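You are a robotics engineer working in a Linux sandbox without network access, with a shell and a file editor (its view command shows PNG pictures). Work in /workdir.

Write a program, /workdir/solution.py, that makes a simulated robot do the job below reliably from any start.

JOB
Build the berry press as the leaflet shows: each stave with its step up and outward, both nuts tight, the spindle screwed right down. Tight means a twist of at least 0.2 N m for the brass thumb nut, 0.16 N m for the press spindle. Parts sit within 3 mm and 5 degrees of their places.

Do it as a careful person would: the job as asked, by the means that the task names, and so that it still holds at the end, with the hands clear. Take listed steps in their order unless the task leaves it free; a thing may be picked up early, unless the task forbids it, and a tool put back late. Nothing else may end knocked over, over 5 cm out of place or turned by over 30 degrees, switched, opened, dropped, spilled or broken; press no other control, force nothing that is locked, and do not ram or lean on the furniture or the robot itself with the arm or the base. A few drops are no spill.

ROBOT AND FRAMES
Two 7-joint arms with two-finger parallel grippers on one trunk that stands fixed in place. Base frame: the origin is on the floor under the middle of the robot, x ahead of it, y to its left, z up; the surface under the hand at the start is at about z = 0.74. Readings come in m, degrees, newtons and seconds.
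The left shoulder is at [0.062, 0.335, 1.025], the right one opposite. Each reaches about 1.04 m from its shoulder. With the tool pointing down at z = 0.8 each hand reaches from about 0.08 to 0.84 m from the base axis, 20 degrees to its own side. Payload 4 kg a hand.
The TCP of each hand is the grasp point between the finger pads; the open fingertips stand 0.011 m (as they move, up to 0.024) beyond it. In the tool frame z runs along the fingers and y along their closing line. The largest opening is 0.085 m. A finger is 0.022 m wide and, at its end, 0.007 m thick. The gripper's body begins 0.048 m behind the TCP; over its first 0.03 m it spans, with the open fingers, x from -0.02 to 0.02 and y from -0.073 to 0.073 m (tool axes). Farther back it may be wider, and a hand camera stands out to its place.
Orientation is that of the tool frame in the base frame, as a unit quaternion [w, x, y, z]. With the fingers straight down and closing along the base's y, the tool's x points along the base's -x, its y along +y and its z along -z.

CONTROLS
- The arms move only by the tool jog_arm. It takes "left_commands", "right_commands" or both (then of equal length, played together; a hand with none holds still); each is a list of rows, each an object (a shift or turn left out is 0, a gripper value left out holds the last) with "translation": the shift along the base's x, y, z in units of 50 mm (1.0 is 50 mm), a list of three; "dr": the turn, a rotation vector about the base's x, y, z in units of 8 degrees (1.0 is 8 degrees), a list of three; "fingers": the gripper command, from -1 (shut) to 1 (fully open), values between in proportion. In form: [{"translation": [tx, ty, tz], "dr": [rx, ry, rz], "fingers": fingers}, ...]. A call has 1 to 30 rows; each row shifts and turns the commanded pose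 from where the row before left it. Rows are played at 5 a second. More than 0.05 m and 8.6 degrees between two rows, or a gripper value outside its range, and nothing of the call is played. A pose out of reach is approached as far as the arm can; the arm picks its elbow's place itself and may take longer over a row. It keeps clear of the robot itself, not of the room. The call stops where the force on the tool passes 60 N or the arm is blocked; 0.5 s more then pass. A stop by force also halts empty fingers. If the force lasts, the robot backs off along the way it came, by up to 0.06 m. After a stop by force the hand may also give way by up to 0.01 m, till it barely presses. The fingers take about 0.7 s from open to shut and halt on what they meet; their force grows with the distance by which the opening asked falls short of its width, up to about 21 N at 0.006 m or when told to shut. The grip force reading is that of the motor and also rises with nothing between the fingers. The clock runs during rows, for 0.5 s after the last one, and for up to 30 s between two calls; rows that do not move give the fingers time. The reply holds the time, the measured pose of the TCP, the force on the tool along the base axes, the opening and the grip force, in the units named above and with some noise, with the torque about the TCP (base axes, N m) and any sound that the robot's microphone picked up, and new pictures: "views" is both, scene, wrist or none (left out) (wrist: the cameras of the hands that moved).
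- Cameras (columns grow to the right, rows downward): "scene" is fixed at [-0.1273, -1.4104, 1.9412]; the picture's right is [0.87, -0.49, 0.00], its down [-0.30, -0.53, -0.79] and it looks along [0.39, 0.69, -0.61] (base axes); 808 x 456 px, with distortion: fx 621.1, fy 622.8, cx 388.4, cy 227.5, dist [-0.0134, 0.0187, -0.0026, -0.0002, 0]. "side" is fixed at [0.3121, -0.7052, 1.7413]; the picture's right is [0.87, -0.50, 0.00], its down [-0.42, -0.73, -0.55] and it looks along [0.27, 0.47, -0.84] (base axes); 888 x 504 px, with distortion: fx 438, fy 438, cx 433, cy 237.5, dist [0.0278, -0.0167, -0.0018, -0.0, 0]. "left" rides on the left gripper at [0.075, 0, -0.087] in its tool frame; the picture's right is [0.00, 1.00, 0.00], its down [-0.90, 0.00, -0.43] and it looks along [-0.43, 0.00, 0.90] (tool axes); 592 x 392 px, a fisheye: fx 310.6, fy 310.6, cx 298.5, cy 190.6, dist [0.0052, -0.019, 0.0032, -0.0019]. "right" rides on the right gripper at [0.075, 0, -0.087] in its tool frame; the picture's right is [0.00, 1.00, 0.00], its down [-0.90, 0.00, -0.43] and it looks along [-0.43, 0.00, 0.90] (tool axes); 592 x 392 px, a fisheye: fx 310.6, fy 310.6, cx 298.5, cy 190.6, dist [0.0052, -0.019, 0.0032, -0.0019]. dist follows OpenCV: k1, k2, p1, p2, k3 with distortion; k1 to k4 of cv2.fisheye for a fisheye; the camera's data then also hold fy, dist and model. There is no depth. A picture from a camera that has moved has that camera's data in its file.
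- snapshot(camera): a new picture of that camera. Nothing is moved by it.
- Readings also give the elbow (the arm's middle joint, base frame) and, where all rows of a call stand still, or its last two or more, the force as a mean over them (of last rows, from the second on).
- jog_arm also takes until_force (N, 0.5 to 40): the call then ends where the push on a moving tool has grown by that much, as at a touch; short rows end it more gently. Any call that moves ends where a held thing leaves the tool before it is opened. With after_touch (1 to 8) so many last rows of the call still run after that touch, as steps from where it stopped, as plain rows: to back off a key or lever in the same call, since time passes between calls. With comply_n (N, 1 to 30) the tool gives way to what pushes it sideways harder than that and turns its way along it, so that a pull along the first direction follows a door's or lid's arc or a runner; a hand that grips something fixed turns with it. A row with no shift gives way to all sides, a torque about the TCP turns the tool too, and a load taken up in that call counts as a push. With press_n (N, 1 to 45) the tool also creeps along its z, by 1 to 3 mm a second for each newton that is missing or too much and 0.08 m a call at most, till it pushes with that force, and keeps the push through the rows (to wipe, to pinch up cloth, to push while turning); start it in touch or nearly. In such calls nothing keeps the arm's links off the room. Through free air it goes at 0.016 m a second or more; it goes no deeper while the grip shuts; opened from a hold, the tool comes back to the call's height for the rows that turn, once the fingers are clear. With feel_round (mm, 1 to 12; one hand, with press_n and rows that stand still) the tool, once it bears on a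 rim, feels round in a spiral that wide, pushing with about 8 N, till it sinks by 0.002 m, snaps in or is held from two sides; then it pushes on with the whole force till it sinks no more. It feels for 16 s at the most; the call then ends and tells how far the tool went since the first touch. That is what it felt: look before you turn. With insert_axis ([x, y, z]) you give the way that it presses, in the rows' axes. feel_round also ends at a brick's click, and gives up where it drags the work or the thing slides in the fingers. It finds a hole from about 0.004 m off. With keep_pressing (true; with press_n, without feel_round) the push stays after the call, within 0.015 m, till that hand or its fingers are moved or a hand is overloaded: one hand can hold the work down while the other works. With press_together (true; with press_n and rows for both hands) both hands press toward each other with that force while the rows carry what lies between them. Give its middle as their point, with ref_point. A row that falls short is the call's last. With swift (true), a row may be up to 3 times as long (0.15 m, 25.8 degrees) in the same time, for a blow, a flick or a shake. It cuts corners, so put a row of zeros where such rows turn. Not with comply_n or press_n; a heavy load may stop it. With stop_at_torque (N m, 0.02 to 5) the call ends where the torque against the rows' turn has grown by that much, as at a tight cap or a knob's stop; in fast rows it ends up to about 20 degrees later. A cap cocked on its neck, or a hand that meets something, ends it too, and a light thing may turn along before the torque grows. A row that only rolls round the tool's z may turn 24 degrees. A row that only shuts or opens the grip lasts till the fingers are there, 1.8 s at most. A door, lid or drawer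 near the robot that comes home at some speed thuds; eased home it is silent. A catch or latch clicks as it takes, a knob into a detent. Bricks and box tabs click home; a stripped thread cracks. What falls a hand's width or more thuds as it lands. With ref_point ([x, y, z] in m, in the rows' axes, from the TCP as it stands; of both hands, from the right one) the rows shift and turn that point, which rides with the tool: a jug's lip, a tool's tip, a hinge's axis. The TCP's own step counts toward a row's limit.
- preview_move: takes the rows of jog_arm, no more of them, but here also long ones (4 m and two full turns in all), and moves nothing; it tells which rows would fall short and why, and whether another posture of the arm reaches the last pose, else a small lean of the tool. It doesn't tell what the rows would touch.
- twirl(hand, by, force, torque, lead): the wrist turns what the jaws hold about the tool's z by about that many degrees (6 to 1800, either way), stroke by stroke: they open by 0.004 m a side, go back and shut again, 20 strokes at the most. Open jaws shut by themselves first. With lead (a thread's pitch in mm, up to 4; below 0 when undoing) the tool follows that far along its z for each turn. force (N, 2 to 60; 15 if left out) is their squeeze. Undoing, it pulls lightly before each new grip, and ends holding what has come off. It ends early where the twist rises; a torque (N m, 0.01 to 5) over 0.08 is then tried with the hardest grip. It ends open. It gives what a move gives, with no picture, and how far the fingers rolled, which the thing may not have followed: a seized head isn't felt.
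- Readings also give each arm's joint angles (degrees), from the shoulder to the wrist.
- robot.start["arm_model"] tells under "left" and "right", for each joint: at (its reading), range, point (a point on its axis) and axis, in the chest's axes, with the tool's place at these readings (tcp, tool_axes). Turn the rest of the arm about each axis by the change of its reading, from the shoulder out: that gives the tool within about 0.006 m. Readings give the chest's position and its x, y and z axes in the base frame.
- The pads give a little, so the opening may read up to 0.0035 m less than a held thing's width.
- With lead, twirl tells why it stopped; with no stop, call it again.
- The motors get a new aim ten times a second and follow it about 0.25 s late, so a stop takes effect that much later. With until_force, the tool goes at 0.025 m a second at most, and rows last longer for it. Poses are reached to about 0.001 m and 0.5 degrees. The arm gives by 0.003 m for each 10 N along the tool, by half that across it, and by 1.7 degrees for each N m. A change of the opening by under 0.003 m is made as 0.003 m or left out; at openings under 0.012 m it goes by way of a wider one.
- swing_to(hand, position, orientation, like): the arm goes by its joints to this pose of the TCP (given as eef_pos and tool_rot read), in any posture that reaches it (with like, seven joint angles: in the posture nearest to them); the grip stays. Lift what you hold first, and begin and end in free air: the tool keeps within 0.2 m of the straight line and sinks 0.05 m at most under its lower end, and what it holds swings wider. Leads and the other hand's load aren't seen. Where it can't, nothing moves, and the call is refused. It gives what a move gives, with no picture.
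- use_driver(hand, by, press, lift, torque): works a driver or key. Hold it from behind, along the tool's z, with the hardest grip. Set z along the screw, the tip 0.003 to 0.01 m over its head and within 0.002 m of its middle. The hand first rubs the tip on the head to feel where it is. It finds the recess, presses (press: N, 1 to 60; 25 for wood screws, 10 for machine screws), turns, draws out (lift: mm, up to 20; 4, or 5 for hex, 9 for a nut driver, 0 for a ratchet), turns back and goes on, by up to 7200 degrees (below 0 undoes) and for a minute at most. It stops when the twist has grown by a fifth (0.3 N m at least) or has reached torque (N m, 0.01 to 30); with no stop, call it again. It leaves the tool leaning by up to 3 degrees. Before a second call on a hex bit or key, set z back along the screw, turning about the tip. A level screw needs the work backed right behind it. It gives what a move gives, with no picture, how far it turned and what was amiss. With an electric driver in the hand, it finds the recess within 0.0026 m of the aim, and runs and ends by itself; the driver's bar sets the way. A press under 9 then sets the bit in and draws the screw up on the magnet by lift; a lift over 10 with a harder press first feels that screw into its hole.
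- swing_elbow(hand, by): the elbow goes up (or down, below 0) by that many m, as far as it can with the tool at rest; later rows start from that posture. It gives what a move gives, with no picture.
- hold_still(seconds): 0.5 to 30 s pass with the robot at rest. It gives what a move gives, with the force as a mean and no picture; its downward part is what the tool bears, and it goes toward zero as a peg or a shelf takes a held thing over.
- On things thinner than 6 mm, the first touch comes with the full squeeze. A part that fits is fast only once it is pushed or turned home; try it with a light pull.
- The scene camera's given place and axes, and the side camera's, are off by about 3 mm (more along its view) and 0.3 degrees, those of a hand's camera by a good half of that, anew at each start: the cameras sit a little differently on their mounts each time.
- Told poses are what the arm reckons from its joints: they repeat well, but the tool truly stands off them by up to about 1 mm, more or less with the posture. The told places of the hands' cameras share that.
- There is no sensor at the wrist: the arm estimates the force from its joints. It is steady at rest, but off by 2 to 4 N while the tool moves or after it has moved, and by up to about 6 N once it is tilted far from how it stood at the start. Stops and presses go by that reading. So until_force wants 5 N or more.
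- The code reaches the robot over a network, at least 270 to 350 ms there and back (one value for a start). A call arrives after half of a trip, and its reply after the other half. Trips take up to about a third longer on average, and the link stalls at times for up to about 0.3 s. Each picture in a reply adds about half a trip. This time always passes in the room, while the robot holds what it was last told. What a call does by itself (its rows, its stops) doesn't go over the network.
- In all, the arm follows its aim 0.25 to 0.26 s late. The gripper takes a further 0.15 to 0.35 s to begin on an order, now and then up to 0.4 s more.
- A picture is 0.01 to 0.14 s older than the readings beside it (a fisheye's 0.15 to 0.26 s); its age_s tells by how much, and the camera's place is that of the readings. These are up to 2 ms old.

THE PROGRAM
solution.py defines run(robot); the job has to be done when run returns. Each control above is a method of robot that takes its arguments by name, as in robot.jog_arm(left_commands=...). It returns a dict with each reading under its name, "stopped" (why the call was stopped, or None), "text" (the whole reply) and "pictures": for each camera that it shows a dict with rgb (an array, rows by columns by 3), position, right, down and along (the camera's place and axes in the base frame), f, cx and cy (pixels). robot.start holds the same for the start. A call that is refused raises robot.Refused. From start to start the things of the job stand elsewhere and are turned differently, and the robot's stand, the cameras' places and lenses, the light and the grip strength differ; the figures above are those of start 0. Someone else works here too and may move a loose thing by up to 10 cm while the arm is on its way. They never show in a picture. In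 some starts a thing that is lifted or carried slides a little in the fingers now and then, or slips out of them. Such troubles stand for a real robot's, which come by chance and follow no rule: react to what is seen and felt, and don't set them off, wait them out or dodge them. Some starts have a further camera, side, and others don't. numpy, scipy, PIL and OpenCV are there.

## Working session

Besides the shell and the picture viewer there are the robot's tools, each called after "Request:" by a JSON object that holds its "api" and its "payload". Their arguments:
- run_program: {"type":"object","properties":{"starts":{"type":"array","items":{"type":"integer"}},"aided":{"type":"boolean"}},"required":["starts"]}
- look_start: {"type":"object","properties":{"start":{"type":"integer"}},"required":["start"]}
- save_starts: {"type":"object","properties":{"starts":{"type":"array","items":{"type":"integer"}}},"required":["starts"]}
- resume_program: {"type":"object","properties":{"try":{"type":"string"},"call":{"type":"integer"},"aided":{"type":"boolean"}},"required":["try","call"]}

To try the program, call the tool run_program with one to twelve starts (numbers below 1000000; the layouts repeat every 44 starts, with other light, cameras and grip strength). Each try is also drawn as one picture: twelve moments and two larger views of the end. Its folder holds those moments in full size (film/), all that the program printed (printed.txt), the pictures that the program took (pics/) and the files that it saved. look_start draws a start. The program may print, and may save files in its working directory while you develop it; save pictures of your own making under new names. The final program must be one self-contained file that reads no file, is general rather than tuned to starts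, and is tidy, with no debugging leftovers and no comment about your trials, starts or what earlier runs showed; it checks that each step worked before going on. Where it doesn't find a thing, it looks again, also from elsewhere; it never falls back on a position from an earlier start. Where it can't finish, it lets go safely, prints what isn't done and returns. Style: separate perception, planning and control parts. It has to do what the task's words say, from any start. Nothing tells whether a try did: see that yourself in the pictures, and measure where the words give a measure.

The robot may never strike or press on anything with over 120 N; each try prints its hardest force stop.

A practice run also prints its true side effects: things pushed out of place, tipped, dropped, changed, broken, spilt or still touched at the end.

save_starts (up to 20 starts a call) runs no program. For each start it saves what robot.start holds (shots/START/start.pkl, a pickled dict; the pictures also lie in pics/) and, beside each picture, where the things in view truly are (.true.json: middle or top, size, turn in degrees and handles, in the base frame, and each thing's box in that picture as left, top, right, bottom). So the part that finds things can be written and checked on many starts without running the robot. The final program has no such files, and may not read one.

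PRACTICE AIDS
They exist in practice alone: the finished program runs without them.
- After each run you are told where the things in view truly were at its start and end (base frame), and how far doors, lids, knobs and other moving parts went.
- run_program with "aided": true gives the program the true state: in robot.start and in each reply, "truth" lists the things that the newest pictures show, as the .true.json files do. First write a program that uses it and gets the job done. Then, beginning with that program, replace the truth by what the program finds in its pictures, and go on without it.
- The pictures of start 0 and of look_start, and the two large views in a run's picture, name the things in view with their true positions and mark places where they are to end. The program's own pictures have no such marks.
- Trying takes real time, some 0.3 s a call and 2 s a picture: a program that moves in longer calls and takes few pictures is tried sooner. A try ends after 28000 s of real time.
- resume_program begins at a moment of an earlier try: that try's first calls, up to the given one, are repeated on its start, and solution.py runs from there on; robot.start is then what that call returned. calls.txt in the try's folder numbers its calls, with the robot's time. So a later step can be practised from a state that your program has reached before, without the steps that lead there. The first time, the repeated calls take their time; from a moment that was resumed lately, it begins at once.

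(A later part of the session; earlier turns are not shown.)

```bash
cd /workdir; wc -l src/*.py dev/*.py dev/h/*.py; cat src/a_geometry.py src/b_shapes.py
```

```text
   250 src/a_geometry.py
    83 src/b_shapes.py
   266 src/c_vision.py
    16 src/d_scene.py
   237 src/e_planning.py
   154 src/f_control.py
   113 src/g_skills.py
    41 src/h_job.py
    38 dev/cal0.py
  1160 dev/core.py
    14 dev/dbg.py
    29 dev/e1.py
    40 dev/e2.py
    30 dev/e3.py
    15 dev/e4.py
    31 dev/kin0.py
    10 dev/m1.py
    15 dev/m2.py
    10 dev/t.py
    61 dev/util.py
    51 dev/vu.py
    67 dev/xlib.py
    43 dev/h/common.py
    41 dev/h/p1.py
    29 dev/h/p2.py
    20 dev/h/p3.py
    31 dev/h/p4.py
    35 dev/h/p5.py
    43 dev/h/p6.py
    17 dev/h/p7.py
    14 dev/h/p8.py
  3004 total
"""Builds the berry press shown on the leaflet.

The file has five parts: geometry (frames, solids, the parts' shapes), perception,
planning, control, and the job's steps. Lengths are in m, angles in degrees, and
poses are 4 x 4 matrices in the base frame.
"""
import copy
import functools
import itertools
import math

import cv2
import numpy as np
from scipy.optimize import least_squares
from scipy.spatial.transform import Rotation

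# =====================================================================================
# Geometry
# =====================================================================================

UP = np.array([0.0, 0.0, 1.0])


class Trouble(Exception):
    """A step did not work out."""


def frame(position=(0, 0, 0), yaw=0.0):
    c, s = math.cos(math.radians(yaw)), math.sin(math.radians(yaw))
    x, y, z = position
    return np.array([[c, -s, 0, x], [s, c, 0, y], [0, 0, 1, z], [0, 0, 0, 1.0]])


def turned(rotation_vector):
    pose = np.eye(4)
    pose[:3, :3] = cv2.Rodrigues(np.radians(np.array(rotation_vector, float)))[0]
    return pose


def shifted(pose, by):
    return frame(by) @ pose


def raised(pose, by):
    return shifted(pose, (0, 0, by))


def inverse(pose):
    back = np.eye(4)
    back[:3, :3] = pose[:3, :3].T
    back[:3, 3] = -pose[:3, :3].T @ pose[:3, 3]
    return back


def apply(pose, points):
    return np.asarray(points, float) @ pose[:3, :3].T + pose[:3, 3]


def backed(pose, by):
    """The tool drawn back along its own axis."""
    return pose @ frame((0, 0, -by))


def place_of(pose):
    return pose[:3, 3].copy()


def yaw_of(pose):
    return math.degrees(math.atan2(pose[1, 0], pose[0, 0]))


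def tilt_of(pose):
    return math.degrees(math.acos(np.clip(pose[2, 2], -1, 1)))


def rotation_between(start, end):
    return Rotation.from_matrix(end[:3, :3] @ start[:3, :3].T).as_rotvec(degrees=True)


def gap(a, b):
    """Level distance between two poses."""
    return math.hypot(a[0, 3] - b[0, 3], a[1, 3] - b[1, 3])


def wrap(angle, period=360.0):
    return (angle + period / 2) % period - period / 2


def heading(yaw):
    return np.array([math.cos(math.radians(yaw)), math.sin(math.radians(yaw)), 0.0])


def bearing(vector):
    return math.degrees(math.atan2(vector[1], vector[0]))


def unit(vectors):
    return vectors / np.maximum(np.linalg.norm(vectors, axis=-1, keepdims=True), 1e-12)


def ring(radius, z, count, first=0.0):
    angles = np.radians(first) + np.arange(count) * 2 * np.pi / count
    return np.stack([radius * np.cos(angles), radius * np.sin(angles), np.full(count, z)], axis=1)


def steps(low, high, spacing):
    return np.linspace(low, high, max(2, int(math.ceil((high - low) / spacing)) + 1))


def _slab(origin, direction, half):
    direction = np.where(np.abs(direction) < 1e-12, 1e-12, direction)
    a, b = (-half - origin) / direction, (half - origin) / direction
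    return np.minimum(a, b), np.maximum(a, b)


def _barrel(origin, direction, radius):
    a = np.maximum(direction[:, 0] ** 2 + direction[:, 1] ** 2, 1e-18)
    b = direction[:, :2] @ origin[:2]
    root = np.sqrt(np.maximum(b * b - a * (origin[:2] @ origin[:2] - radius ** 2), 0))
    return (-b - root) / a, (-b + root) / a


class Box:
    """A cuboid between bounds along the axes of `pose`, which is given in its part's frame."""

    def __init__(self, xs, ys, zs, paint=None, pose=np.eye(4)):
        bounds = np.array([xs, ys, zs], float)
        self.half = np.abs(bounds[:, 1] - bounds[:, 0]) / 2
        self.pose = pose @ frame(bounds.mean(axis=1))
        self.paint = paint

    def distance(self, points):
        over = np.abs(points) - self.half
        return np.linalg.norm(np.maximum(over, 0), axis=-1) + np.minimum(over.max(axis=-1), 0)

    def entry(self, origin, directions):
        """Multiples of `directions` at which rays enter; inf where they miss."""
        near, far = _slab(origin, directions, self.half)
        near, far = near.max(axis=1), far.min(axis=1)
        return np.where((near < far) & (far > 0), near, np.inf)

    @functools.lru_cache(maxsize=2000)
    def surface(self, spacing):
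        axes = [steps(-h, h, spacing) for h in self.half]
        points = np.stack(np.meshgrid(*axes), axis=-1).reshape(-1, 3)
        return points[(np.abs(points) >= self.half - 1e-9).any(axis=1)]

    def outline(self, eye, spacing):
        """Points on the silhouette, its direction there, and the way into the solid."""
        rows = []
        axes = np.eye(3)
        for face, side in itertools.permutations(range(3), 2):
            along = 3 - face - side
            for sign in (-1, 1):
                if abs(eye[face]) <= self.half[face] or sign * eye[side] > self.half[side]:
                    continue
                corner = axes[face] * self.half[face] * np.sign(eye[face]) + axes[side] * self.half[side] * sign
                reach = self.half[along] - min(0.0015, 0.4 * self.half[along])
                rows += [(corner + axes[along] * t, axes[along], -sign * axes[side])
                         for t in steps(-reach, reach, spacing)]
        return np.array(rows).reshape(-1, 3, 3)


class Tube:
    """A cylinder along the z of `pose`, hollow if it has a bore (a radius)."""

    def __init__(self, radius, zs, paint=None, bore=0.0, pose=np.eye(4)):
        self.radius, self.bore, self.paint = radius, bore, paint
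        self.half = np.array([radius, radius, abs(zs[1] - zs[0]) / 2])
        self.pose = pose @ frame((0, 0, (zs[0] + zs[1]) / 2))

    def distance(self, points):
        r = np.hypot(points[..., 0], points[..., 1])
        across = np.maximum(r - self.radius, self.bore - r) if self.bore else r - self.radius
        over = np.abs(points[..., 2]) - self.half[2]
        return np.hypot(np.maximum(across, 0), np.maximum(over, 0)) + np.minimum(np.maximum(across, over), 0)

    def entry(self, origin, directions):
        near, far = _slab(origin[2], directions[:, 2], self.half[2])
        a, b = _barrel(origin, directions, self.radius)
        near, far = np.maximum(near, a), np.minimum(far, b)
        if self.bore:
            a, b = _barrel(origin, directions, self.bore)
            near = np.where((a < near) & (near < b), b, near)
        return np.where((near < far) & (far > 0), near, np.inf)

    @functools.lru_cache(maxsize=2000)
    def surface(self, spacing):
        radii = steps(self.bore, self.radius, spacing)
        heights = steps(-self.half[2], self.half[2], spacing)
        circles = {(r, z) for r in radii for z in (heights[0], heights[-1])} | {(self.radius, z) for z in heights}
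        return np.vstack([ring(r, z, max(1 if r == 0 else 6, int(2 * np.pi * r / spacing)))
                          for r, z in sorted(circles)])

    def outline(self, eye, spacing):
        rows = []
        level = math.hypot(eye[0], eye[1])
        for z in (-self.half[2], self.half[2]):
            cap_seen = eye[2] * np.sign(z) > self.half[2]
            for radius, sense in ((self.radius, 1), (self.bore, -1)):
                if radius == 0 or (sense < 0 and not cap_seen):
                    continue
                for out in ring(1.0, 0.0, max(16, int(2 * np.pi * radius / spacing))):
                    wall_seen = sense * (out @ eye - radius) > 0
                    point, tangent = radius * out + z * UP, np.array([-out[1], out[0], 0.0])
                    if cap_seen and (not wall_seen or (sense < 0 and self.bore < 0.01)):
                        rows.append((point, tangent, -sense * out))
                    elif wall_seen and not cap_seen:
                        rows.append((point, tangent, -np.sign(z) * UP))
        if level > self.radius:
            spread = math.degrees(math.acos(self.radius / level))
            for out in (heading(bearing(eye) + spread), heading(bearing(eye) - spread)):
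                rows += [(self.radius * out + z * UP, UP, -out)
                         for z in 0.85 * steps(-self.half[2], self.half[2], spacing)]
        return np.array(rows).reshape(-1, 3, 3)


class Thing:
    """Solids at a pose."""

    def __init__(self, kind, pose, solids=None):
        self.kind, self.pose = kind, pose
        self.solids = SHAPES[kind] if solids is None else solids

    def at(self, pose):
        return Thing(self.kind, pose, self.solids)

    def distance(self, points):
        return np.min([s.distance(apply(inverse(self.pose @ s.pose), points)) for s in self.solids], axis=0)

    def entries(self, eye, directions):
        """One row for each solid: where the rays from `eye` enter it."""
        rows = []
        for solid in self.solids:
            back = inverse(self.pose @ solid.pose)
            rows.append(solid.entry(apply(back, eye), directions @ back[:3, :3].T))
        return np.array(rows)

    def surface(self, spacing=0.008):
        return np.vstack([apply(self.pose @ s.pose, s.surface(spacing)) for s in self.solids])


def joined(main, *more):
    """Several things as one, at the pose of the first."""
    solids = list(main.solids)
    for thing in more:
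        for solid in map(copy.copy, thing.solids):
            solid.pose = inverse(main.pose) @ thing.pose @ solid.pose
            solids.append(solid)
    return Thing(main.kind, main.pose, solids)


# Each part's origin lies in the middle of its underside. The x axis points to the base's two
# close pins, along the pan's spout, to the side of a stave that has the step, and along the beam.
TABLE_Z = 0.74
BASE_TOP, PIN_HEIGHT = 0.028, 0.012
ROD_Y, ROD_TOP = 0.1, 0.192
PAN_RADIUS, PAN_WALL, PAN_HEIGHT, PAN_PLATE = 0.066, 0.004, 0.03, 0.022
SLOT_RADIUS, SLOT_FLOOR = 0.044, 0.004
STAVE_STEP, STAVE_LENGTH, TAB_MIDDLE = 0.075, 0.095, -0.0025
HOOP_RADIUS, HOOP_WALL, HOOP_HEIGHT = 0.0505, 0.004, 0.016
STAMP_HEIGHT = 0.097
POST_HEIGHT = 0.124
BEAM_HEIGHT = 0.018
NUT_HEIGHT = 0.014
BLOCK_HEIGHT = 0.036
SHAFT_LENGTH, BAR_Z, BAR_LENGTH, SPINDLE_LENGTH = 0.06, 0.07, 0.056, 0.08

PINS = [(0.0706, -0.0135), (0.0706, 0.0135), (-0.051, -0.051), (-0.051, 0.051)]
PAN_HOLES = np.vstack([ring(r, PAN_PLATE, n, 90) for r, n in ((0.0084, 6), (0.0175, 12), (0.0266, 18))])
PAN_SLOTS = [frame(yaw=36 * k) @ frame((SLOT_RADIUS, 0, SLOT_FLOOR)) for k in range(10)]
RACK_SLOTS = [frame((x, y, 0.005)) for x in (0.026, -0.026) for y in (-0.084, -0.042, 0, 0.042, 0.084)]
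ALONG_X = turned((0, 90, 0))
ALONG_Y = turned((-90, 0, 0))

SHAPES = {
    "base": [Box((-0.08, 0.08), (-0.125, 0.125), (0.004, BASE_TOP - 0.0035), "wood")]
    + [Tube(0.004, (BASE_TOP, ROD_TOP), pose=frame((0, y, 0))) for y in (-ROD_Y, ROD_Y)]
    + [Tube(0.004, (BASE_TOP, BASE_TOP + PIN_HEIGHT), pose=frame((x, y, 0))) for x, y in PINS],
    "pan": [Tube(PAN_RADIUS, (0, PAN_HEIGHT), "enamel", bore=PAN_RADIUS - PAN_WALL),
            Tube(0.053, (0, PAN_PLATE)),
            Tube(0.0055, (PAN_RADIUS, 0.098), "white", pose=frame((0, 0, 0.012)) @ ALONG_X)],
    "stave": [Box((-0.006, 0.006), (-0.01, 0.01), (0, STAVE_STEP), "pale"),
              Box((-0.006, 0.001), (-0.01, 0.01), (STAVE_STEP, STAVE_LENGTH - 0.003), "pale"),
              Box((-0.006, -0.002), (-0.01, 0.01), (STAVE_LENGTH - 0.003, STAVE_LENGTH), "pale")],
    "hoop": [Tube(HOOP_RADIUS, (0, HOOP_HEIGHT), "green", bore=HOOP_RADIUS - HOOP_WALL)],
    "stamp": [Tube(0.036, (0, 0.012), "wood"), Tube(0.013, (0.012, STAMP_HEIGHT), "wood")],
    "post": [Tube(0.015, (0, POST_HEIGHT), "wood", bore=0.005)],
    "beam": [Box((-0.12, 0.12), (-0.016, 0.016), (0, BEAM_HEIGHT), "green")],
    "nut": [Tube(0.0125, (0, NUT_HEIGHT), "brass", bore=0.004)],
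    "spindle": [Tube(0.006, (0, SHAFT_LENGTH), "steel"), Tube(0.009, (SHAFT_LENGTH, SPINDLE_LENGTH), "steel"),
                Tube(0.0065, (-0.028, 0.028), "black", pose=frame((0, 0, BAR_Z)) @ ALONG_Y)],
    "rack": [Box((-0.047, 0.047), (-0.106, 0.106), (0, 0.022), "dark")],
    "block": [Box((-0.0315, 0.0315), (-0.0315, 0.0315), (0, BLOCK_HEIGHT), "dark")],
}

MAX_OPENING = 0.085


def fingertip(opening):
    """How far the fingertips stand beyond the TCP; they swing forward as they shut."""
    return math.sqrt(0.0575 ** 2 - (opening / 2 - 0.0057) ** 2) - 0.033


def gripper(pose, opening):
    return Thing("gripper", pose, gripper_solids(round(opening, 3)))


@functools.lru_cache(maxsize=None)
def gripper_solids(opening):
    """The hand in its tool frame; the first nine solids are those that its camera sees."""
    def link(start, end, half_width):
        dy, dz = end[0] - start[0], end[1] - start[1]
        place = frame((0, *start)) @ turned((-math.degrees(math.atan2(dy, dz)), 0, 0))
        return Box((-half_width, half_width), (-0.006, 0.006), (-0.005, math.hypot(dy, dz) + 0.005), pose=place)

    tip, pad = fingertip(opening), opening / 2
    crank = 0.8 * (1 - opening / MAX_OPENING)
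    knuckle = (0.0306 + 0.0315 * math.cos(crank) + 0.0041 * math.sin(crank),
               -0.0835 + 0.0315 * math.sin(crank) - 0.0041 * math.cos(crank))
    solids = []
    for s in (-1, 1):
        solids += [Box((-0.011, 0.011), (s * pad, s * (pad + 0.0075)), (tip - 0.04, tip)),
                   link((s * 0.0132, -0.0775), (s * (pad + 0.0075), tip - 0.0445), 0.0195),
                   link((s * (pad + 0.0075), tip - 0.0445), (s * (pad + 0.0255), tip - 0.051), 0.0135),
                   link((s * knuckle[0], knuckle[1]), (s * (pad + 0.0255), tip - 0.051), 0.0145)]
    solids += [Box((-0.02, 0.02), (-0.04, 0.04), (-0.1, -0.066)),
               Tube(0.0385, (-0.145, -0.095)),
               Box((-0.058, -0.03), (-0.018, 0.018), (-0.118, -0.08)),
               Box((0.062, 0.098), (-0.016, 0.016), (-0.115, -0.081)),
               Box((0.03, 0.077), (-0.046, 0.046), (-0.162, -0.14)),
               Tube(0.047, (-0.35, -0.145))]
    return solids
```

```bash
cd /workdir; cat src/c_vision.py src/d_scene.py
```

```text
# =====================================================================================
# Perception
# =====================================================================================

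CAMERA = frame((0.075, 0, -0.087)) @ turned((0, -25.5, 0)) @ frame(yaw=90)
WARM = np.array([0.7, 0.2, -0.7])
GREEN = np.array([-0.55, 0.6, -0.55])
BRIGHT = np.array([0.58, 0.58, 0.58])


class View:
    """One picture of a hand's fisheye camera, with the hand's pose at that moment."""

    def __init__(self, picture, tcp, opening, mount=np.eye(4)):
        self.rgb = np.asarray(picture["rgb"], np.float32)
        self.focal = np.array([picture["f"], picture.get("fy", picture["f"])])
        self.centre = np.array([picture["cx"], picture["cy"]])
        self.dist = np.asarray(picture["dist"], float)
        u, _, vt = np.linalg.svd(np.array([picture["right"], picture["down"], picture["along"]]).T)
        self.tool = frame(tcp)
        self.tool[:3, :3] = u @ vt @ CAMERA[:3, :3].T
        self.opening, self.mount = opening, mount
        self._free = None

    @property
    def pose(self):
        return self.tool @ CAMERA @ self.mount

    @property
    def eye(self):
        return place_of(self.pose)

    def _stretch(self, angle):
        square = angle * angle
        k = self.dist
        return 1 + square * (k[0] + square * (k[1] + square * (k[2] + square * k[3])))

    def project(self, points, pose=None):
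        q = apply(inverse(self.pose if pose is None else pose), points)
        r = np.maximum(np.hypot(q[..., 0], q[..., 1]), 1e-12)
        angle = np.minimum(np.arctan2(r, q[..., 2]), 1.4)
        return q[..., :2] * (angle * self._stretch(angle) / r)[..., None] * self.focal + self.centre

    def rays(self, pixels):
        flat = (np.asarray(pixels, float) - self.centre) / self.focal
        r = np.maximum(np.linalg.norm(flat, axis=-1), 1e-12)
        angle = r
        for _ in range(6):
            angle = r / self._stretch(np.minimum(angle, 1.4))
        local = np.concatenate([flat * (np.sin(angle) / r)[..., None], np.cos(angle)[..., None]], axis=-1)
        return local @ self.pose[:3, :3].T

    def on_level(self, pixels, z):
        rays = self.rays(pixels)
        return self.eye + rays * ((z - self.eye[2]) / np.minimum(rays[..., 2], -1e-3))[..., None]

    @property
    def free(self):
        """1 where the picture shows the room, 0 on the own fingers and beyond the lens."""
        if self._free is None:
            height, width = self.rgb.shape[:2]
            covered = np.ones((height, width), np.uint8)
            cv2.circle(covered, tuple(int(c) for c in self.centre), int(1.04 * self.focal[0]), 0, -1)
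            for solid in gripper(self.tool, self.opening).solids[:9]:
                pixels = self.project(apply(self.tool @ solid.pose, solid.surface(0.02)))
                cv2.fillConvexPoly(covered, cv2.convexHull(np.round(pixels).astype(np.int32)), 1)
            self._free = 1 - cv2.dilate(covered, np.ones((5, 5), np.uint8)).astype(np.float32)
        return self._free

    def unmasked(self):
        """The same view, with the fingers' region counted as well."""
        view = copy.copy(self)
        view._free = np.ones(self.rgb.shape[:2], np.float32)
        return view

    @staticmethod
    def sample(image, pixels):
        """The image at these pixels; zero beyond its borders."""
        pixels = np.asarray(pixels, np.float32)
        count = pixels[..., 0].size
        grid = np.zeros((max(1, -(-count // 1024)) * 1024, 2), np.float32)
        grid[:count] = pixels.reshape(-1, 2)
        values = cv2.remap(image, grid.reshape(-1, 1024, 2), None, cv2.INTER_LINEAR)
        return values.reshape(-1, *image.shape[2:])[:count].reshape(pixels.shape[:-1] + image.shape[2:])

    def shows(self, points, things=()):
        """Which of the points are in the picture and hidden by none of the things."""
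        seen = self.sample(self.free, self.project(points)) > 0.99
        sight = points - self.eye
        short = 1 - 0.001 / np.linalg.norm(sight, axis=1)
        for thing in things:
            seen &= thing.entries(self.eye, sight).min(axis=0) > short
        return seen


def nudge(step):
    """A small change of pose from three shifts and a rotation vector."""
    return frame(step[:3]) @ turned(step[3:])


def visible_outline(thing, view, others):
    """Points on the thing's silhouette in this view, with their image normals pointing inward."""
    spacing = max(0.0012, 0.007 * np.linalg.norm(place_of(thing.pose) - view.eye))
    points, normals = [np.zeros((0, 3))], [np.zeros((0, 2))]
    for solid in thing.solids:
        place = thing.pose @ solid.pose
        rows = solid.outline(apply(inverse(place), view.eye), spacing) if solid.paint else []
        if not len(rows):
            continue
        point = apply(place, rows[:, 0])
        tangent, inward = rows[:, 1] @ place[:3, :3].T, rows[:, 2] @ place[:3, :3].T
        keep = view.shows(point - 0.0002 * inward, [thing, *others])
        behind = thing.entries(view.eye, point - 0.0006 * inward - view.eye)
        for other, entry in zip(thing.solids, behind):
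            if other is not solid and other.paint == solid.paint:
                keep &= ~np.isfinite(entry)
        pixel = view.project(point)
        along = unit(view.project(point + 1e-4 * tangent) - pixel)
        normal = np.stack([-along[:, 1], along[:, 0]], axis=1)
        normal *= np.where(np.sum(normal * (view.project(point + 1e-4 * inward) - pixel), axis=1) < 0, -1, 1)[:, None]
        points.append(point[keep])
        normals.append(normal[keep])
    return np.vstack(points), np.vstack(normals)


def find_edges(view, pixels, normals, radius, contrast):
    """The strongest colour step along each normal: its offset in pixels and its strength."""
    offsets = np.arange(-radius - 1.5, radius + 1.75, 0.5)
    line = pixels[:, None] + offsets[None, :, None] * normals[:, None]
    along = np.stack([normals[:, 1], -normals[:, 0]], axis=1)[:, None]
    profile = sum(view.sample(view.rgb, line + t * along) for t in (-1, 0, 1)) / 3
    change = profile[:, 4:] + profile[:, 3:-1] - profile[:, 1:-3] - profile[:, :-4]
    strength = np.linalg.norm(change, axis=2) / 2
    if contrast is not None:
        strength *= np.clip(3 * (change @ contrast) / (2 * strength + 1e-6), 0, 1)
    free = view.sample(view.free, line) > 0.99
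    strength *= free[:, 4:] & free[:, :-4]
    offsets = offsets[2:-2]
    inner = strength[:, 1:-1]
    peaks = inner * ((inner >= strength[:, :-2]) & (inner > strength[:, 2:]))
    best = np.argmax(np.sqrt(peaks) * np.exp(-0.3 * (offsets[1:-1] / radius) ** 2), axis=1)
    rows = np.arange(len(pixels))
    a, b, c = strength[rows, best], strength[rows, best + 1], strength[rows, best + 2]
    fine = np.clip(0.5 * (a - c) / np.minimum(a - 2 * b + c, -1e-6), -0.5, 0.5)
    return offsets[best + 1] + 0.5 * fine, peaks[rows, best]


def find_spots(view, points, size, radius):
    """The pixel of a dark spot of this size near each point, and how distinct it is."""
    scale = view.focal[0] * size / np.linalg.norm(points.mean(axis=0) - view.eye)
    sigma = max(0.9, 0.3 * scale)
    grey = np.log(view.rgb.mean(axis=2) + 8)
    depth = cv2.GaussianBlur(grey, (0, 0), 2.2 * sigma) - cv2.GaussianBlur(grey, (0, 0), sigma)
    span = np.arange(-radius - 1, radius + 2)
    window = np.round(view.project(points))[:, None, None] + np.stack(np.meshgrid(span, span), axis=-1)
    values = view.sample(depth, window)
    rows = np.arange(len(points))
    i, j = np.unravel_index(values[:, 1:-1, 1:-1].reshape(len(points), -1).argmax(axis=1), (len(span) - 2,) * 2)
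    i, j = i + 1, j + 1
    top = values[rows, i, j]
    fine, is_peak = [], np.ones(len(points), bool)
    for a, c in ((values[rows, i, j - 1], values[rows, i, j + 1]), (values[rows, i - 1, j], values[rows, i + 1, j])):
        fine.append(np.clip(0.5 * (a - c) / np.minimum(a - 2 * top + c, -1e-6), -0.5, 0.5))
        is_peak &= (top >= a) & (top >= c)
    return window[rows, i, j] + np.stack(fine, axis=1), top * is_peak


class Fit:
    """A fitted pose; support is the share of the expected marks that were found in their places."""

    def __init__(self, pose, support, count):
        self.pose, self.support, self.count = pose, support, count

    def good(self, support=0.5, count=12):
        return self.support >= support and self.count >= count


def edge_marks(thing, view, others, radius, contrast):
    points, normals = visible_outline(thing, view, others)
    if not len(points):
        return points, normals, normals, np.zeros(0)
    pixels = view.project(points)
    offset, strength = find_edges(view, pixels, normals, radius, contrast)
    return points, pixels + offset[:, None] * normals, normals, np.clip((strength - 6) / 18, 0, 1)


def spot_marks(thing, view, others, radius, spots, size):
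    points = apply(thing.pose, spots)
    points = points[view.shows(points + 0.0005 * thing.pose[:3, 2], [thing, *others])]
    if not len(points):
        return points, np.zeros((0, 2)), np.zeros((0, 2)), np.zeros(0)
    pixels, depth = find_spots(view, points, size, int(math.ceil(radius)))
    normals = np.repeat(np.eye(2), len(points), axis=0)
    return np.tile(points, (2, 1)), np.tile(pixels, (2, 1)), normals, np.tile(np.clip((depth - 0.015) / 0.03, 0, 1), 2)


def fit_pose(thing, views, freedom, marks, radii=(5, 3, 2), pivot=None):
    """Moves the thing till its marks lie where the pictures show them.

    `marks(thing, view, radius)` gives points, the pixels found for them, the directions in
    which these count, and weights. `freedom` is how far the thing may be expected to shift
    and turn, along and about the axes of `pivot`.
    """
    pivot = thing.pose if pivot is None else pivot
    freedom, back = np.array(freedom, float), inverse(pivot)
    free, state = np.flatnonzero(freedom), np.zeros(6)
    support, count = 0.0, 0

    def motion(values):
        return pivot @ nudge(values * freedom) @ back

    for radius in radii:
        now = motion(state)
        found = [marks(thing.at(now @ thing.pose), view, radius) for view in views]
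        weights = np.concatenate([f[3] for f in found])
        count = len(weights)
        if count < 4:
            break

        def misses(values):
            move = motion(values) @ inverse(now)
            return np.concatenate([np.sum((view.project(apply(move, points)) - pixels) * normals, axis=1)
                                   for view, (points, pixels, normals, _) in zip(views, found)])

        for scale in (0.6 * radius, 0.4 * radius, 0.25 * radius, 0.25 * radius):
            miss = misses(state)
            slopes = np.stack([(misses(state + 1e-3 * np.eye(6)[k]) - miss) / 1e-3 for k in free], axis=1)
            weighted = slopes * (weights / (1 + (miss / scale) ** 2) ** 2)[:, None]
            state[free] -= np.linalg.solve(weighted.T @ slopes + np.eye(len(free)), weighted.T @ miss + state[free])
        support = float(np.mean((np.abs(misses(state)) < 1.0) & (weights > 0.2)))
    return Fit(motion(state) @ thing.pose, support, count)


def fit_outline(thing, views, freedom, others=(), contrast=None, radii=(5, 3, 2), pivot=None):
    return fit_pose(thing, views, freedom, lambda t, v, r: edge_marks(t, v, others, r, contrast), radii, pivot)


def fit_holes(pan, views, freedom, others=(), radii=(3, 2), pivot=None):
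    return fit_pose(pan, views, freedom, lambda t, v, r: spot_marks(t, v, others, r, PAN_HOLES, 0.003), radii, pivot)


def calibrate_mount(views, pan):
    """The camera's true seat on the hand, from views of the pan's holes with the hand turned."""
    seen = []
    for view in views:
        fit = fit_holes(pan, [view], (0.004, 0.004, 0.002, 0, 0, 3), radii=(4, 3, 2))
        if fit.good(0.7, 40):
            points = apply(fit.pose, PAN_HOLES)
            shown = view.shows(points + 0.0005 * UP)
            seen.append((view, PAN_HOLES[shown], find_spots(view, points[shown], 0.003, 2)[0]))
    if len(seen) < 3:
        raise Trouble("the pan's holes were not seen well enough")
    spread = np.array([0.002, 0.002, 0.003, 0.2, 0.2, 0.2])

    def pan_pose(x):
        return pan.pose @ frame((x[6] * 0.001, x[7] * 0.001, 0), x[8])

    def misses(x):
        mount = nudge(x[:6] * spread)
        return np.concatenate([(view.project(apply(pan_pose(x), holes), view.tool @ CAMERA @ mount) - pixels).ravel()
                               for view, holes, pixels in seen] + [0.7 * x[:6]])

    best = least_squares(misses, np.zeros(9), loss="soft_l1", f_scale=0.5).x
    return nudge(best[:6] * spread), pan_pose(best)


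class Scene:
    """What is known of the table and of the things on it, by name. Held things are not in it."""

    def __init__(self):
        self.things = {}

    def __getitem__(self, name):
        return self.things[name]

    def others(self, *names):
        return [thing for name, thing in self.things.items() if name not in names]

    def obstacles(self, *names):
        return np.vstack([thing.surface() for thing in self.others(*names)])
```

```bash
cd /workdir; cat src/e_planning.py
```

```text
# =====================================================================================
# Planning
# =====================================================================================

SHOULDER = {"left": np.array([0.06, 0.33, 1.025]), "right": np.array([0.06, -0.33, 1.025])}
UPPER_ARM, FOREARM, WRIST_TO_TCP = 0.4208, 0.3143, 0.3095
POINTING_DOWN = np.diag([1.0, -1.0, -1.0, 1.0])


def tool_pose(position, yaw, lean=(0, 0, 0)):
    """The tool pointing down with its camera toward `yaw`, then leant by a level rotation vector."""
    return frame(position) @ turned(lean) @ frame(yaw=yaw) @ POINTING_DOWN


def leaning(toward, angle):
    """The lean that makes the fingers point toward this bearing."""
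    return angle * heading(toward - 90)


def lean_and_yaw(pose):
    axis = np.cross(-UP, pose[:3, 2])
    lean = unit(axis) * math.degrees(math.atan2(np.linalg.norm(axis), -pose[2, 2]))
    return lean, yaw_of(turned(-lean) @ pose)


def wrist_of(pose):
    return pose[:3, 3] - WRIST_TO_TCP * pose[:3, 2]


def azimuth(side, position):
    return bearing(position - SHOULDER[side])


def unwound_yaw(side, pose):
    """The tool's yaw, counted so that turning between two such values never meets the wrist's end."""
    middle = azimuth(side, wrist_of(pose))
    return middle + wrap(lean_and_yaw(pose)[1] - middle)


def line_between(side, start, end, pace):
    """Poses along a straight move, each within one row's limits of the one before."""
    lean_a, lean_b = lean_and_yaw(start)[0], lean_and_yaw(end)[0]
    yaw_a, yaw_b = unwound_yaw(side, start), unwound_yaw(side, end)
    if abs(wrap(yaw_b - yaw_a)) < 15:
        yaw_b = yaw_a + wrap(yaw_b - yaw_a)
    turn = abs(yaw_b - yaw_a) + np.linalg.norm(lean_b - lean_a)
    way = end[:3, 3] - start[:3, 3]
    count = max(1, math.ceil(np.linalg.norm(way) / pace - 1e-6), math.ceil(turn / 8.0))
    return [tool_pose(start[:3, 3] + t * way, yaw_a + t * (yaw_b - yaw_a), lean_a + t * (lean_b - lean_a))
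            for t in np.arange(1, count + 1) / count]


def easy_joints(side, pose):
    """Joint angles for this pose with the elbow straight up, near enough to choose a posture by."""
    span = wrist_of(pose) - SHOULDER[side]
    length = min(np.linalg.norm(span), UPPER_ARM + FOREARM - 1e-6)
    rise = math.degrees(math.atan2(span[2], math.hypot(span[0], span[1])))
    at_shoulder = math.acos(np.clip((UPPER_ARM ** 2 + length ** 2 - FOREARM ** 2) / (2 * UPPER_ARM * length), -1, 1))
    at_elbow = math.acos(np.clip((UPPER_ARM ** 2 + FOREARM ** 2 - length ** 2) / (2 * UPPER_ARM * FOREARM), -1, 1))
    shoulder, elbow = 90 - rise - math.degrees(at_shoulder), 180 - math.degrees(at_elbow)
    rest = inverse(frame(yaw=bearing(span)) @ turned((0, shoulder + elbow, 0))) @ pose @ frame(yaw=180)
    bend = math.degrees(math.acos(np.clip(rest[2, 2], -1, 1)))
    roll = bearing(rest[:3, 2])
    if abs(roll) > 110:
        roll, bend = wrap(roll + 180), -bend
    twist = yaw_of(inverse(frame(yaw=roll) @ turned((0, bend, 0))) @ rest)
    sign = 1 if side == "left" else -1
    return [-sign * bearing(span), shoulder, 0.0, elbow, sign * roll, bend, sign * twist]


def strain(side, pose):
    """0 for an easy pose, growing toward the arm's limits; 1 or more where it is out of reach."""
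    joints = easy_joints(side, pose)
    length = np.linalg.norm(wrist_of(pose) - SHOULDER[side])
    return max(0.0, (length - 0.66) / 0.062, (joints[3] - 130) / 14, (abs(joints[5]) - 98) / 15,
               (abs(joints[6]) - 120) / 45, (abs(joints[0]) - 70) / 50)


def effort(side, pose):
    """How little the arm likes this pose; infinite out of reach."""
    load = strain(side, pose)
    turn = wrap(lean_and_yaw(pose)[1] - azimuth(side, wrist_of(pose)))
    return math.inf if load >= 1 else load ** 2 + 0.3 * (turn / 180) ** 2 + 0.3 * ((180 - tilt_of(pose)) / 45) ** 2


def clearance(body, pose, points):
    """The least distance of a body, given in the frame of the tool at `pose`, from the points and the table."""
    local = apply(inverse(pose), points)
    local = local[(np.abs(local[:, :2]).max(axis=1) < 0.16) & (local[:, 2] < 0.16)]
    room = body.at(pose @ body.pose).surface(0.03)[:, 2].min() - TABLE_Z
    return min(room, body.distance(local).min()) if len(local) else room


def within_reach(side, pose):
    inward = -0.01 * heading(azimuth(side, wrist_of(pose)))
    for _ in range(30):
        if np.linalg.norm(wrist_of(pose) - SHOULDER[side]) < 0.718:
            break
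        pose = shifted(pose, inward)
    return pose


def route(side, start, end, body, points, margin=0.02):
    """Corners of a way from start to end that keeps the body off the points: up, across and down."""
    def passable(a, b, room):
        return all(strain(side, pose) < 1.1 and clearance(body, pose, points) >= room
                   for pose in line_between(side, a, b, 0.015))

    def corner(pose, height):
        return within_reach(side, raised(pose, max(0.0, height - pose[2, 3])))

    if passable(start, end, margin) and clearance(body, start, points) >= margin:
        return [end]
    near_start, near_end = (min(0.004, clearance(body, pose, points) - 0.001) for pose in (start, end))
    for room in (margin, 0.4 * margin):
        for height in np.arange(min(start[2, 3], end[2, 3]), 1.16, 0.02):
            a, b = corner(start, height), corner(end, height)
            if (clearance(body, a, points) >= room and clearance(body, b, points) >= room and passable(a, b, room)
                    and passable(start, a, near_start) and passable(b, end, near_end)):
                return [a, b, end]
    raise Trouble("there is no free way for the hand")


class Grip:
    """A tool pose in a part's frame. The tool's axis runs through `centre`, leant about the closing
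    line, and the fingertips end `beyond` it. The fingers come `play` wider than the part is there."""

    def __init__(self, centre, beyond, yaw, lean, width, play):
        self.pose = backed(tool_pose(centre, yaw, leaning(yaw, lean)), fingertip(width) - beyond)
        self.width, self.opening = width, width + play


ALL_ROUND = range(0, 360, 30)
RIM_MIDDLE, HOOP_MIDDLE = PAN_RADIUS - PAN_WALL / 2, HOOP_RADIUS - HOOP_WALL / 2


def above_table(lean, height=0.0025):
    """The height of the fingertips' middle at which their lower corner stays clear."""
    return height + 0.011 * abs(math.sin(math.radians(lean)))


def fitting_grips(kind):
    """Grips with which a part can be put into its place."""
    if kind == "pan":
        return [Grip(RIM_MIDDLE * heading(a) + 0.015 * UP, 0, a + turn, 0, PAN_WALL, 0.01)
                for a in (36, 144, 180, 216, 324) for turn in (-90, 90)]
    if kind == "stave":
        return [Grip((TAB_MIDDLE, 0, STAVE_STEP + 0.003), 0, yaw, 0, 0.007, 0.012) for yaw in (-90, 90)]
    if kind == "hoop":
        return [Grip(HOOP_MIDDLE * heading(a) + 0.009 * UP, 0, a + turn, 0, HOOP_WALL, 0.012)
                for a in ALL_ROUND for turn in (-90, 90)]
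    if kind == "stamp":
        return [Grip((0, 0, STAMP_HEIGHT - 0.008), 0.01, yaw, 0, 0.026, 0.014) for yaw in ALL_ROUND]
    if kind == "post":
        return [Grip((0, 0, POST_HEIGHT - 0.02), 0.01, yaw, 0, 0.03, 0.016) for yaw in ALL_ROUND]
    if kind == "beam":
        return [Grip((0, 0, above_table(0)), 0, yaw, 0, 0.032, 0.016) for yaw in (0, 180)]
    if kind == "nut":
        return [Grip((0, 0, above_table(0)), 0, yaw, 0, 0.025, 0.014) for yaw in ALL_ROUND]
    return [Grip((0, 0, BAR_Z), 0.009, yaw, 0, BAR_LENGTH, 0.014) for yaw in (0, 180)]


def moving_grips(kind):
    """Grips with which an upright part can be set down elsewhere; leaning ones reach farther."""
    leans = (0, 15, 30, 45)
    if kind == "hoop":
        return [Grip(HOOP_MIDDLE * heading(a) + above_table(lean) * UP, 0, a + turn, lean, HOOP_WALL, 0.012)
                for a in ALL_ROUND for turn in (-90, 90) for lean in leans]
    if kind == "stamp":
        return [Grip((0, 0, STAMP_HEIGHT - 0.02), 0.01, yaw, lean, 0.026, 0.014) for yaw in ALL_ROUND for lean in leans]
    if kind == "post":
        return [Grip((0, 0, POST_HEIGHT - 0.02), 0.01, yaw, lean, 0.03, 0.016) for yaw in ALL_ROUND for lean in leans]
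    if kind == "beam":
        return [Grip((0, 0, above_table(lean)), 0, yaw, lean, 0.032, 0.016) for yaw in (0, 180) for lean in leans]
    if kind == "nut":
        return [Grip((0, 0, above_table(lean)), 0, yaw, lean, 0.025, 0.014) for yaw in ALL_ROUND for lean in leans]
    return fitting_grips(kind) if kind == "pan" else []


def passing_grips(kind):
    """Grips from the side that leave a part's top free for the other hand."""
    leans = (60, 75, 90, 105, 120, -60, -75, -90, -105, -120)
    if kind == "stave":
        return [Grip((0, 0, 0.045), beyond, yaw, lean, width, 0.012) for lean in leans
                for yaw, width, beyond in ((0, 0.02, 0.002), (180, 0.02, 0.002), (90, 0.012, 0.006), (-90, 0.012, 0.006))]
    if kind == "post":
        return [Grip((0, 0, 0.055), 0.009, yaw, lean, 0.03, 0.016) for yaw in ALL_ROUND for lean in leans]
    if kind == "stamp":
        return [Grip((0, 0, 0.04), 0.009, yaw, lean, 0.026, 0.016) for yaw in ALL_ROUND for lean in leans]
    if kind == "spindle":
        return [Grip((0, 0, 0.038), 0.005, yaw, lean, 0.012, 0.014) for yaw in (0, 180) for lean in leans]
    return []


def turns_of(pose, kind):
    """The poses in which a part looks and works just as at `pose`."""
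    yaws = {"pan": (0,), "stave": (0,), "beam": (0, 180)}.get(kind, ALL_ROUND)
    return [pose @ frame(yaw=yaw) for yaw in yaws]


def has_room(pose, opening, points, room=0.003):
    """Whether the hand can stand at this pose and come to it along its axis."""
    hand = gripper(np.eye(4), opening)
    return all(clearance(hand, backed(pose, by), points) >= (room if by else 0.5 * room) for by in (0, 0.02, 0.05))


def choose_goal(side, held, opening, goals, rise, points):
    """The easiest of the goals for a part that is at `held` in the tool frame and comes down by `rise`."""
    back = inverse(held)
    costs = [max(effort(side, goal @ back), effort(side, raised(goal @ back, rise))) for goal in goals]
    for index in np.argsort(costs):
        if math.isfinite(costs[index]) and has_room(goals[index] @ back, opening, points):
            return goals[index], costs[index]
    return None, math.inf


def choose_grip(thing, grips, points, follow_up, sides=tuple(SHOULDER)):
    """The hand and grip that take the thing most easily. `follow_up(side, grip)` is the cost of what comes after."""
    options = []
    for side, grip in itertools.product(sides, grips):
        pose = thing.pose @ grip.pose
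        cost = max(effort(side, pose), effort(side, raised(pose, 0.03)))
        if math.isfinite(cost) and pose[2, 2] < 0.1:
            options.append((cost, side, grip))
    best = (math.inf, None, None)
    for cost, side, grip in sorted(options, key=lambda option: option[0]):
        if cost >= best[0]:
            break
        pose = thing.pose @ grip.pose
        if has_room(pose, grip.opening, points):
            cramped = max(0.0, 0.012 - gripper(pose, grip.opening).distance(points).min()) / 0.03
            total = cost + cramped + follow_up(side, grip)
            if total < best[0]:
                best = (total, side, grip)
    return best[1:]
```

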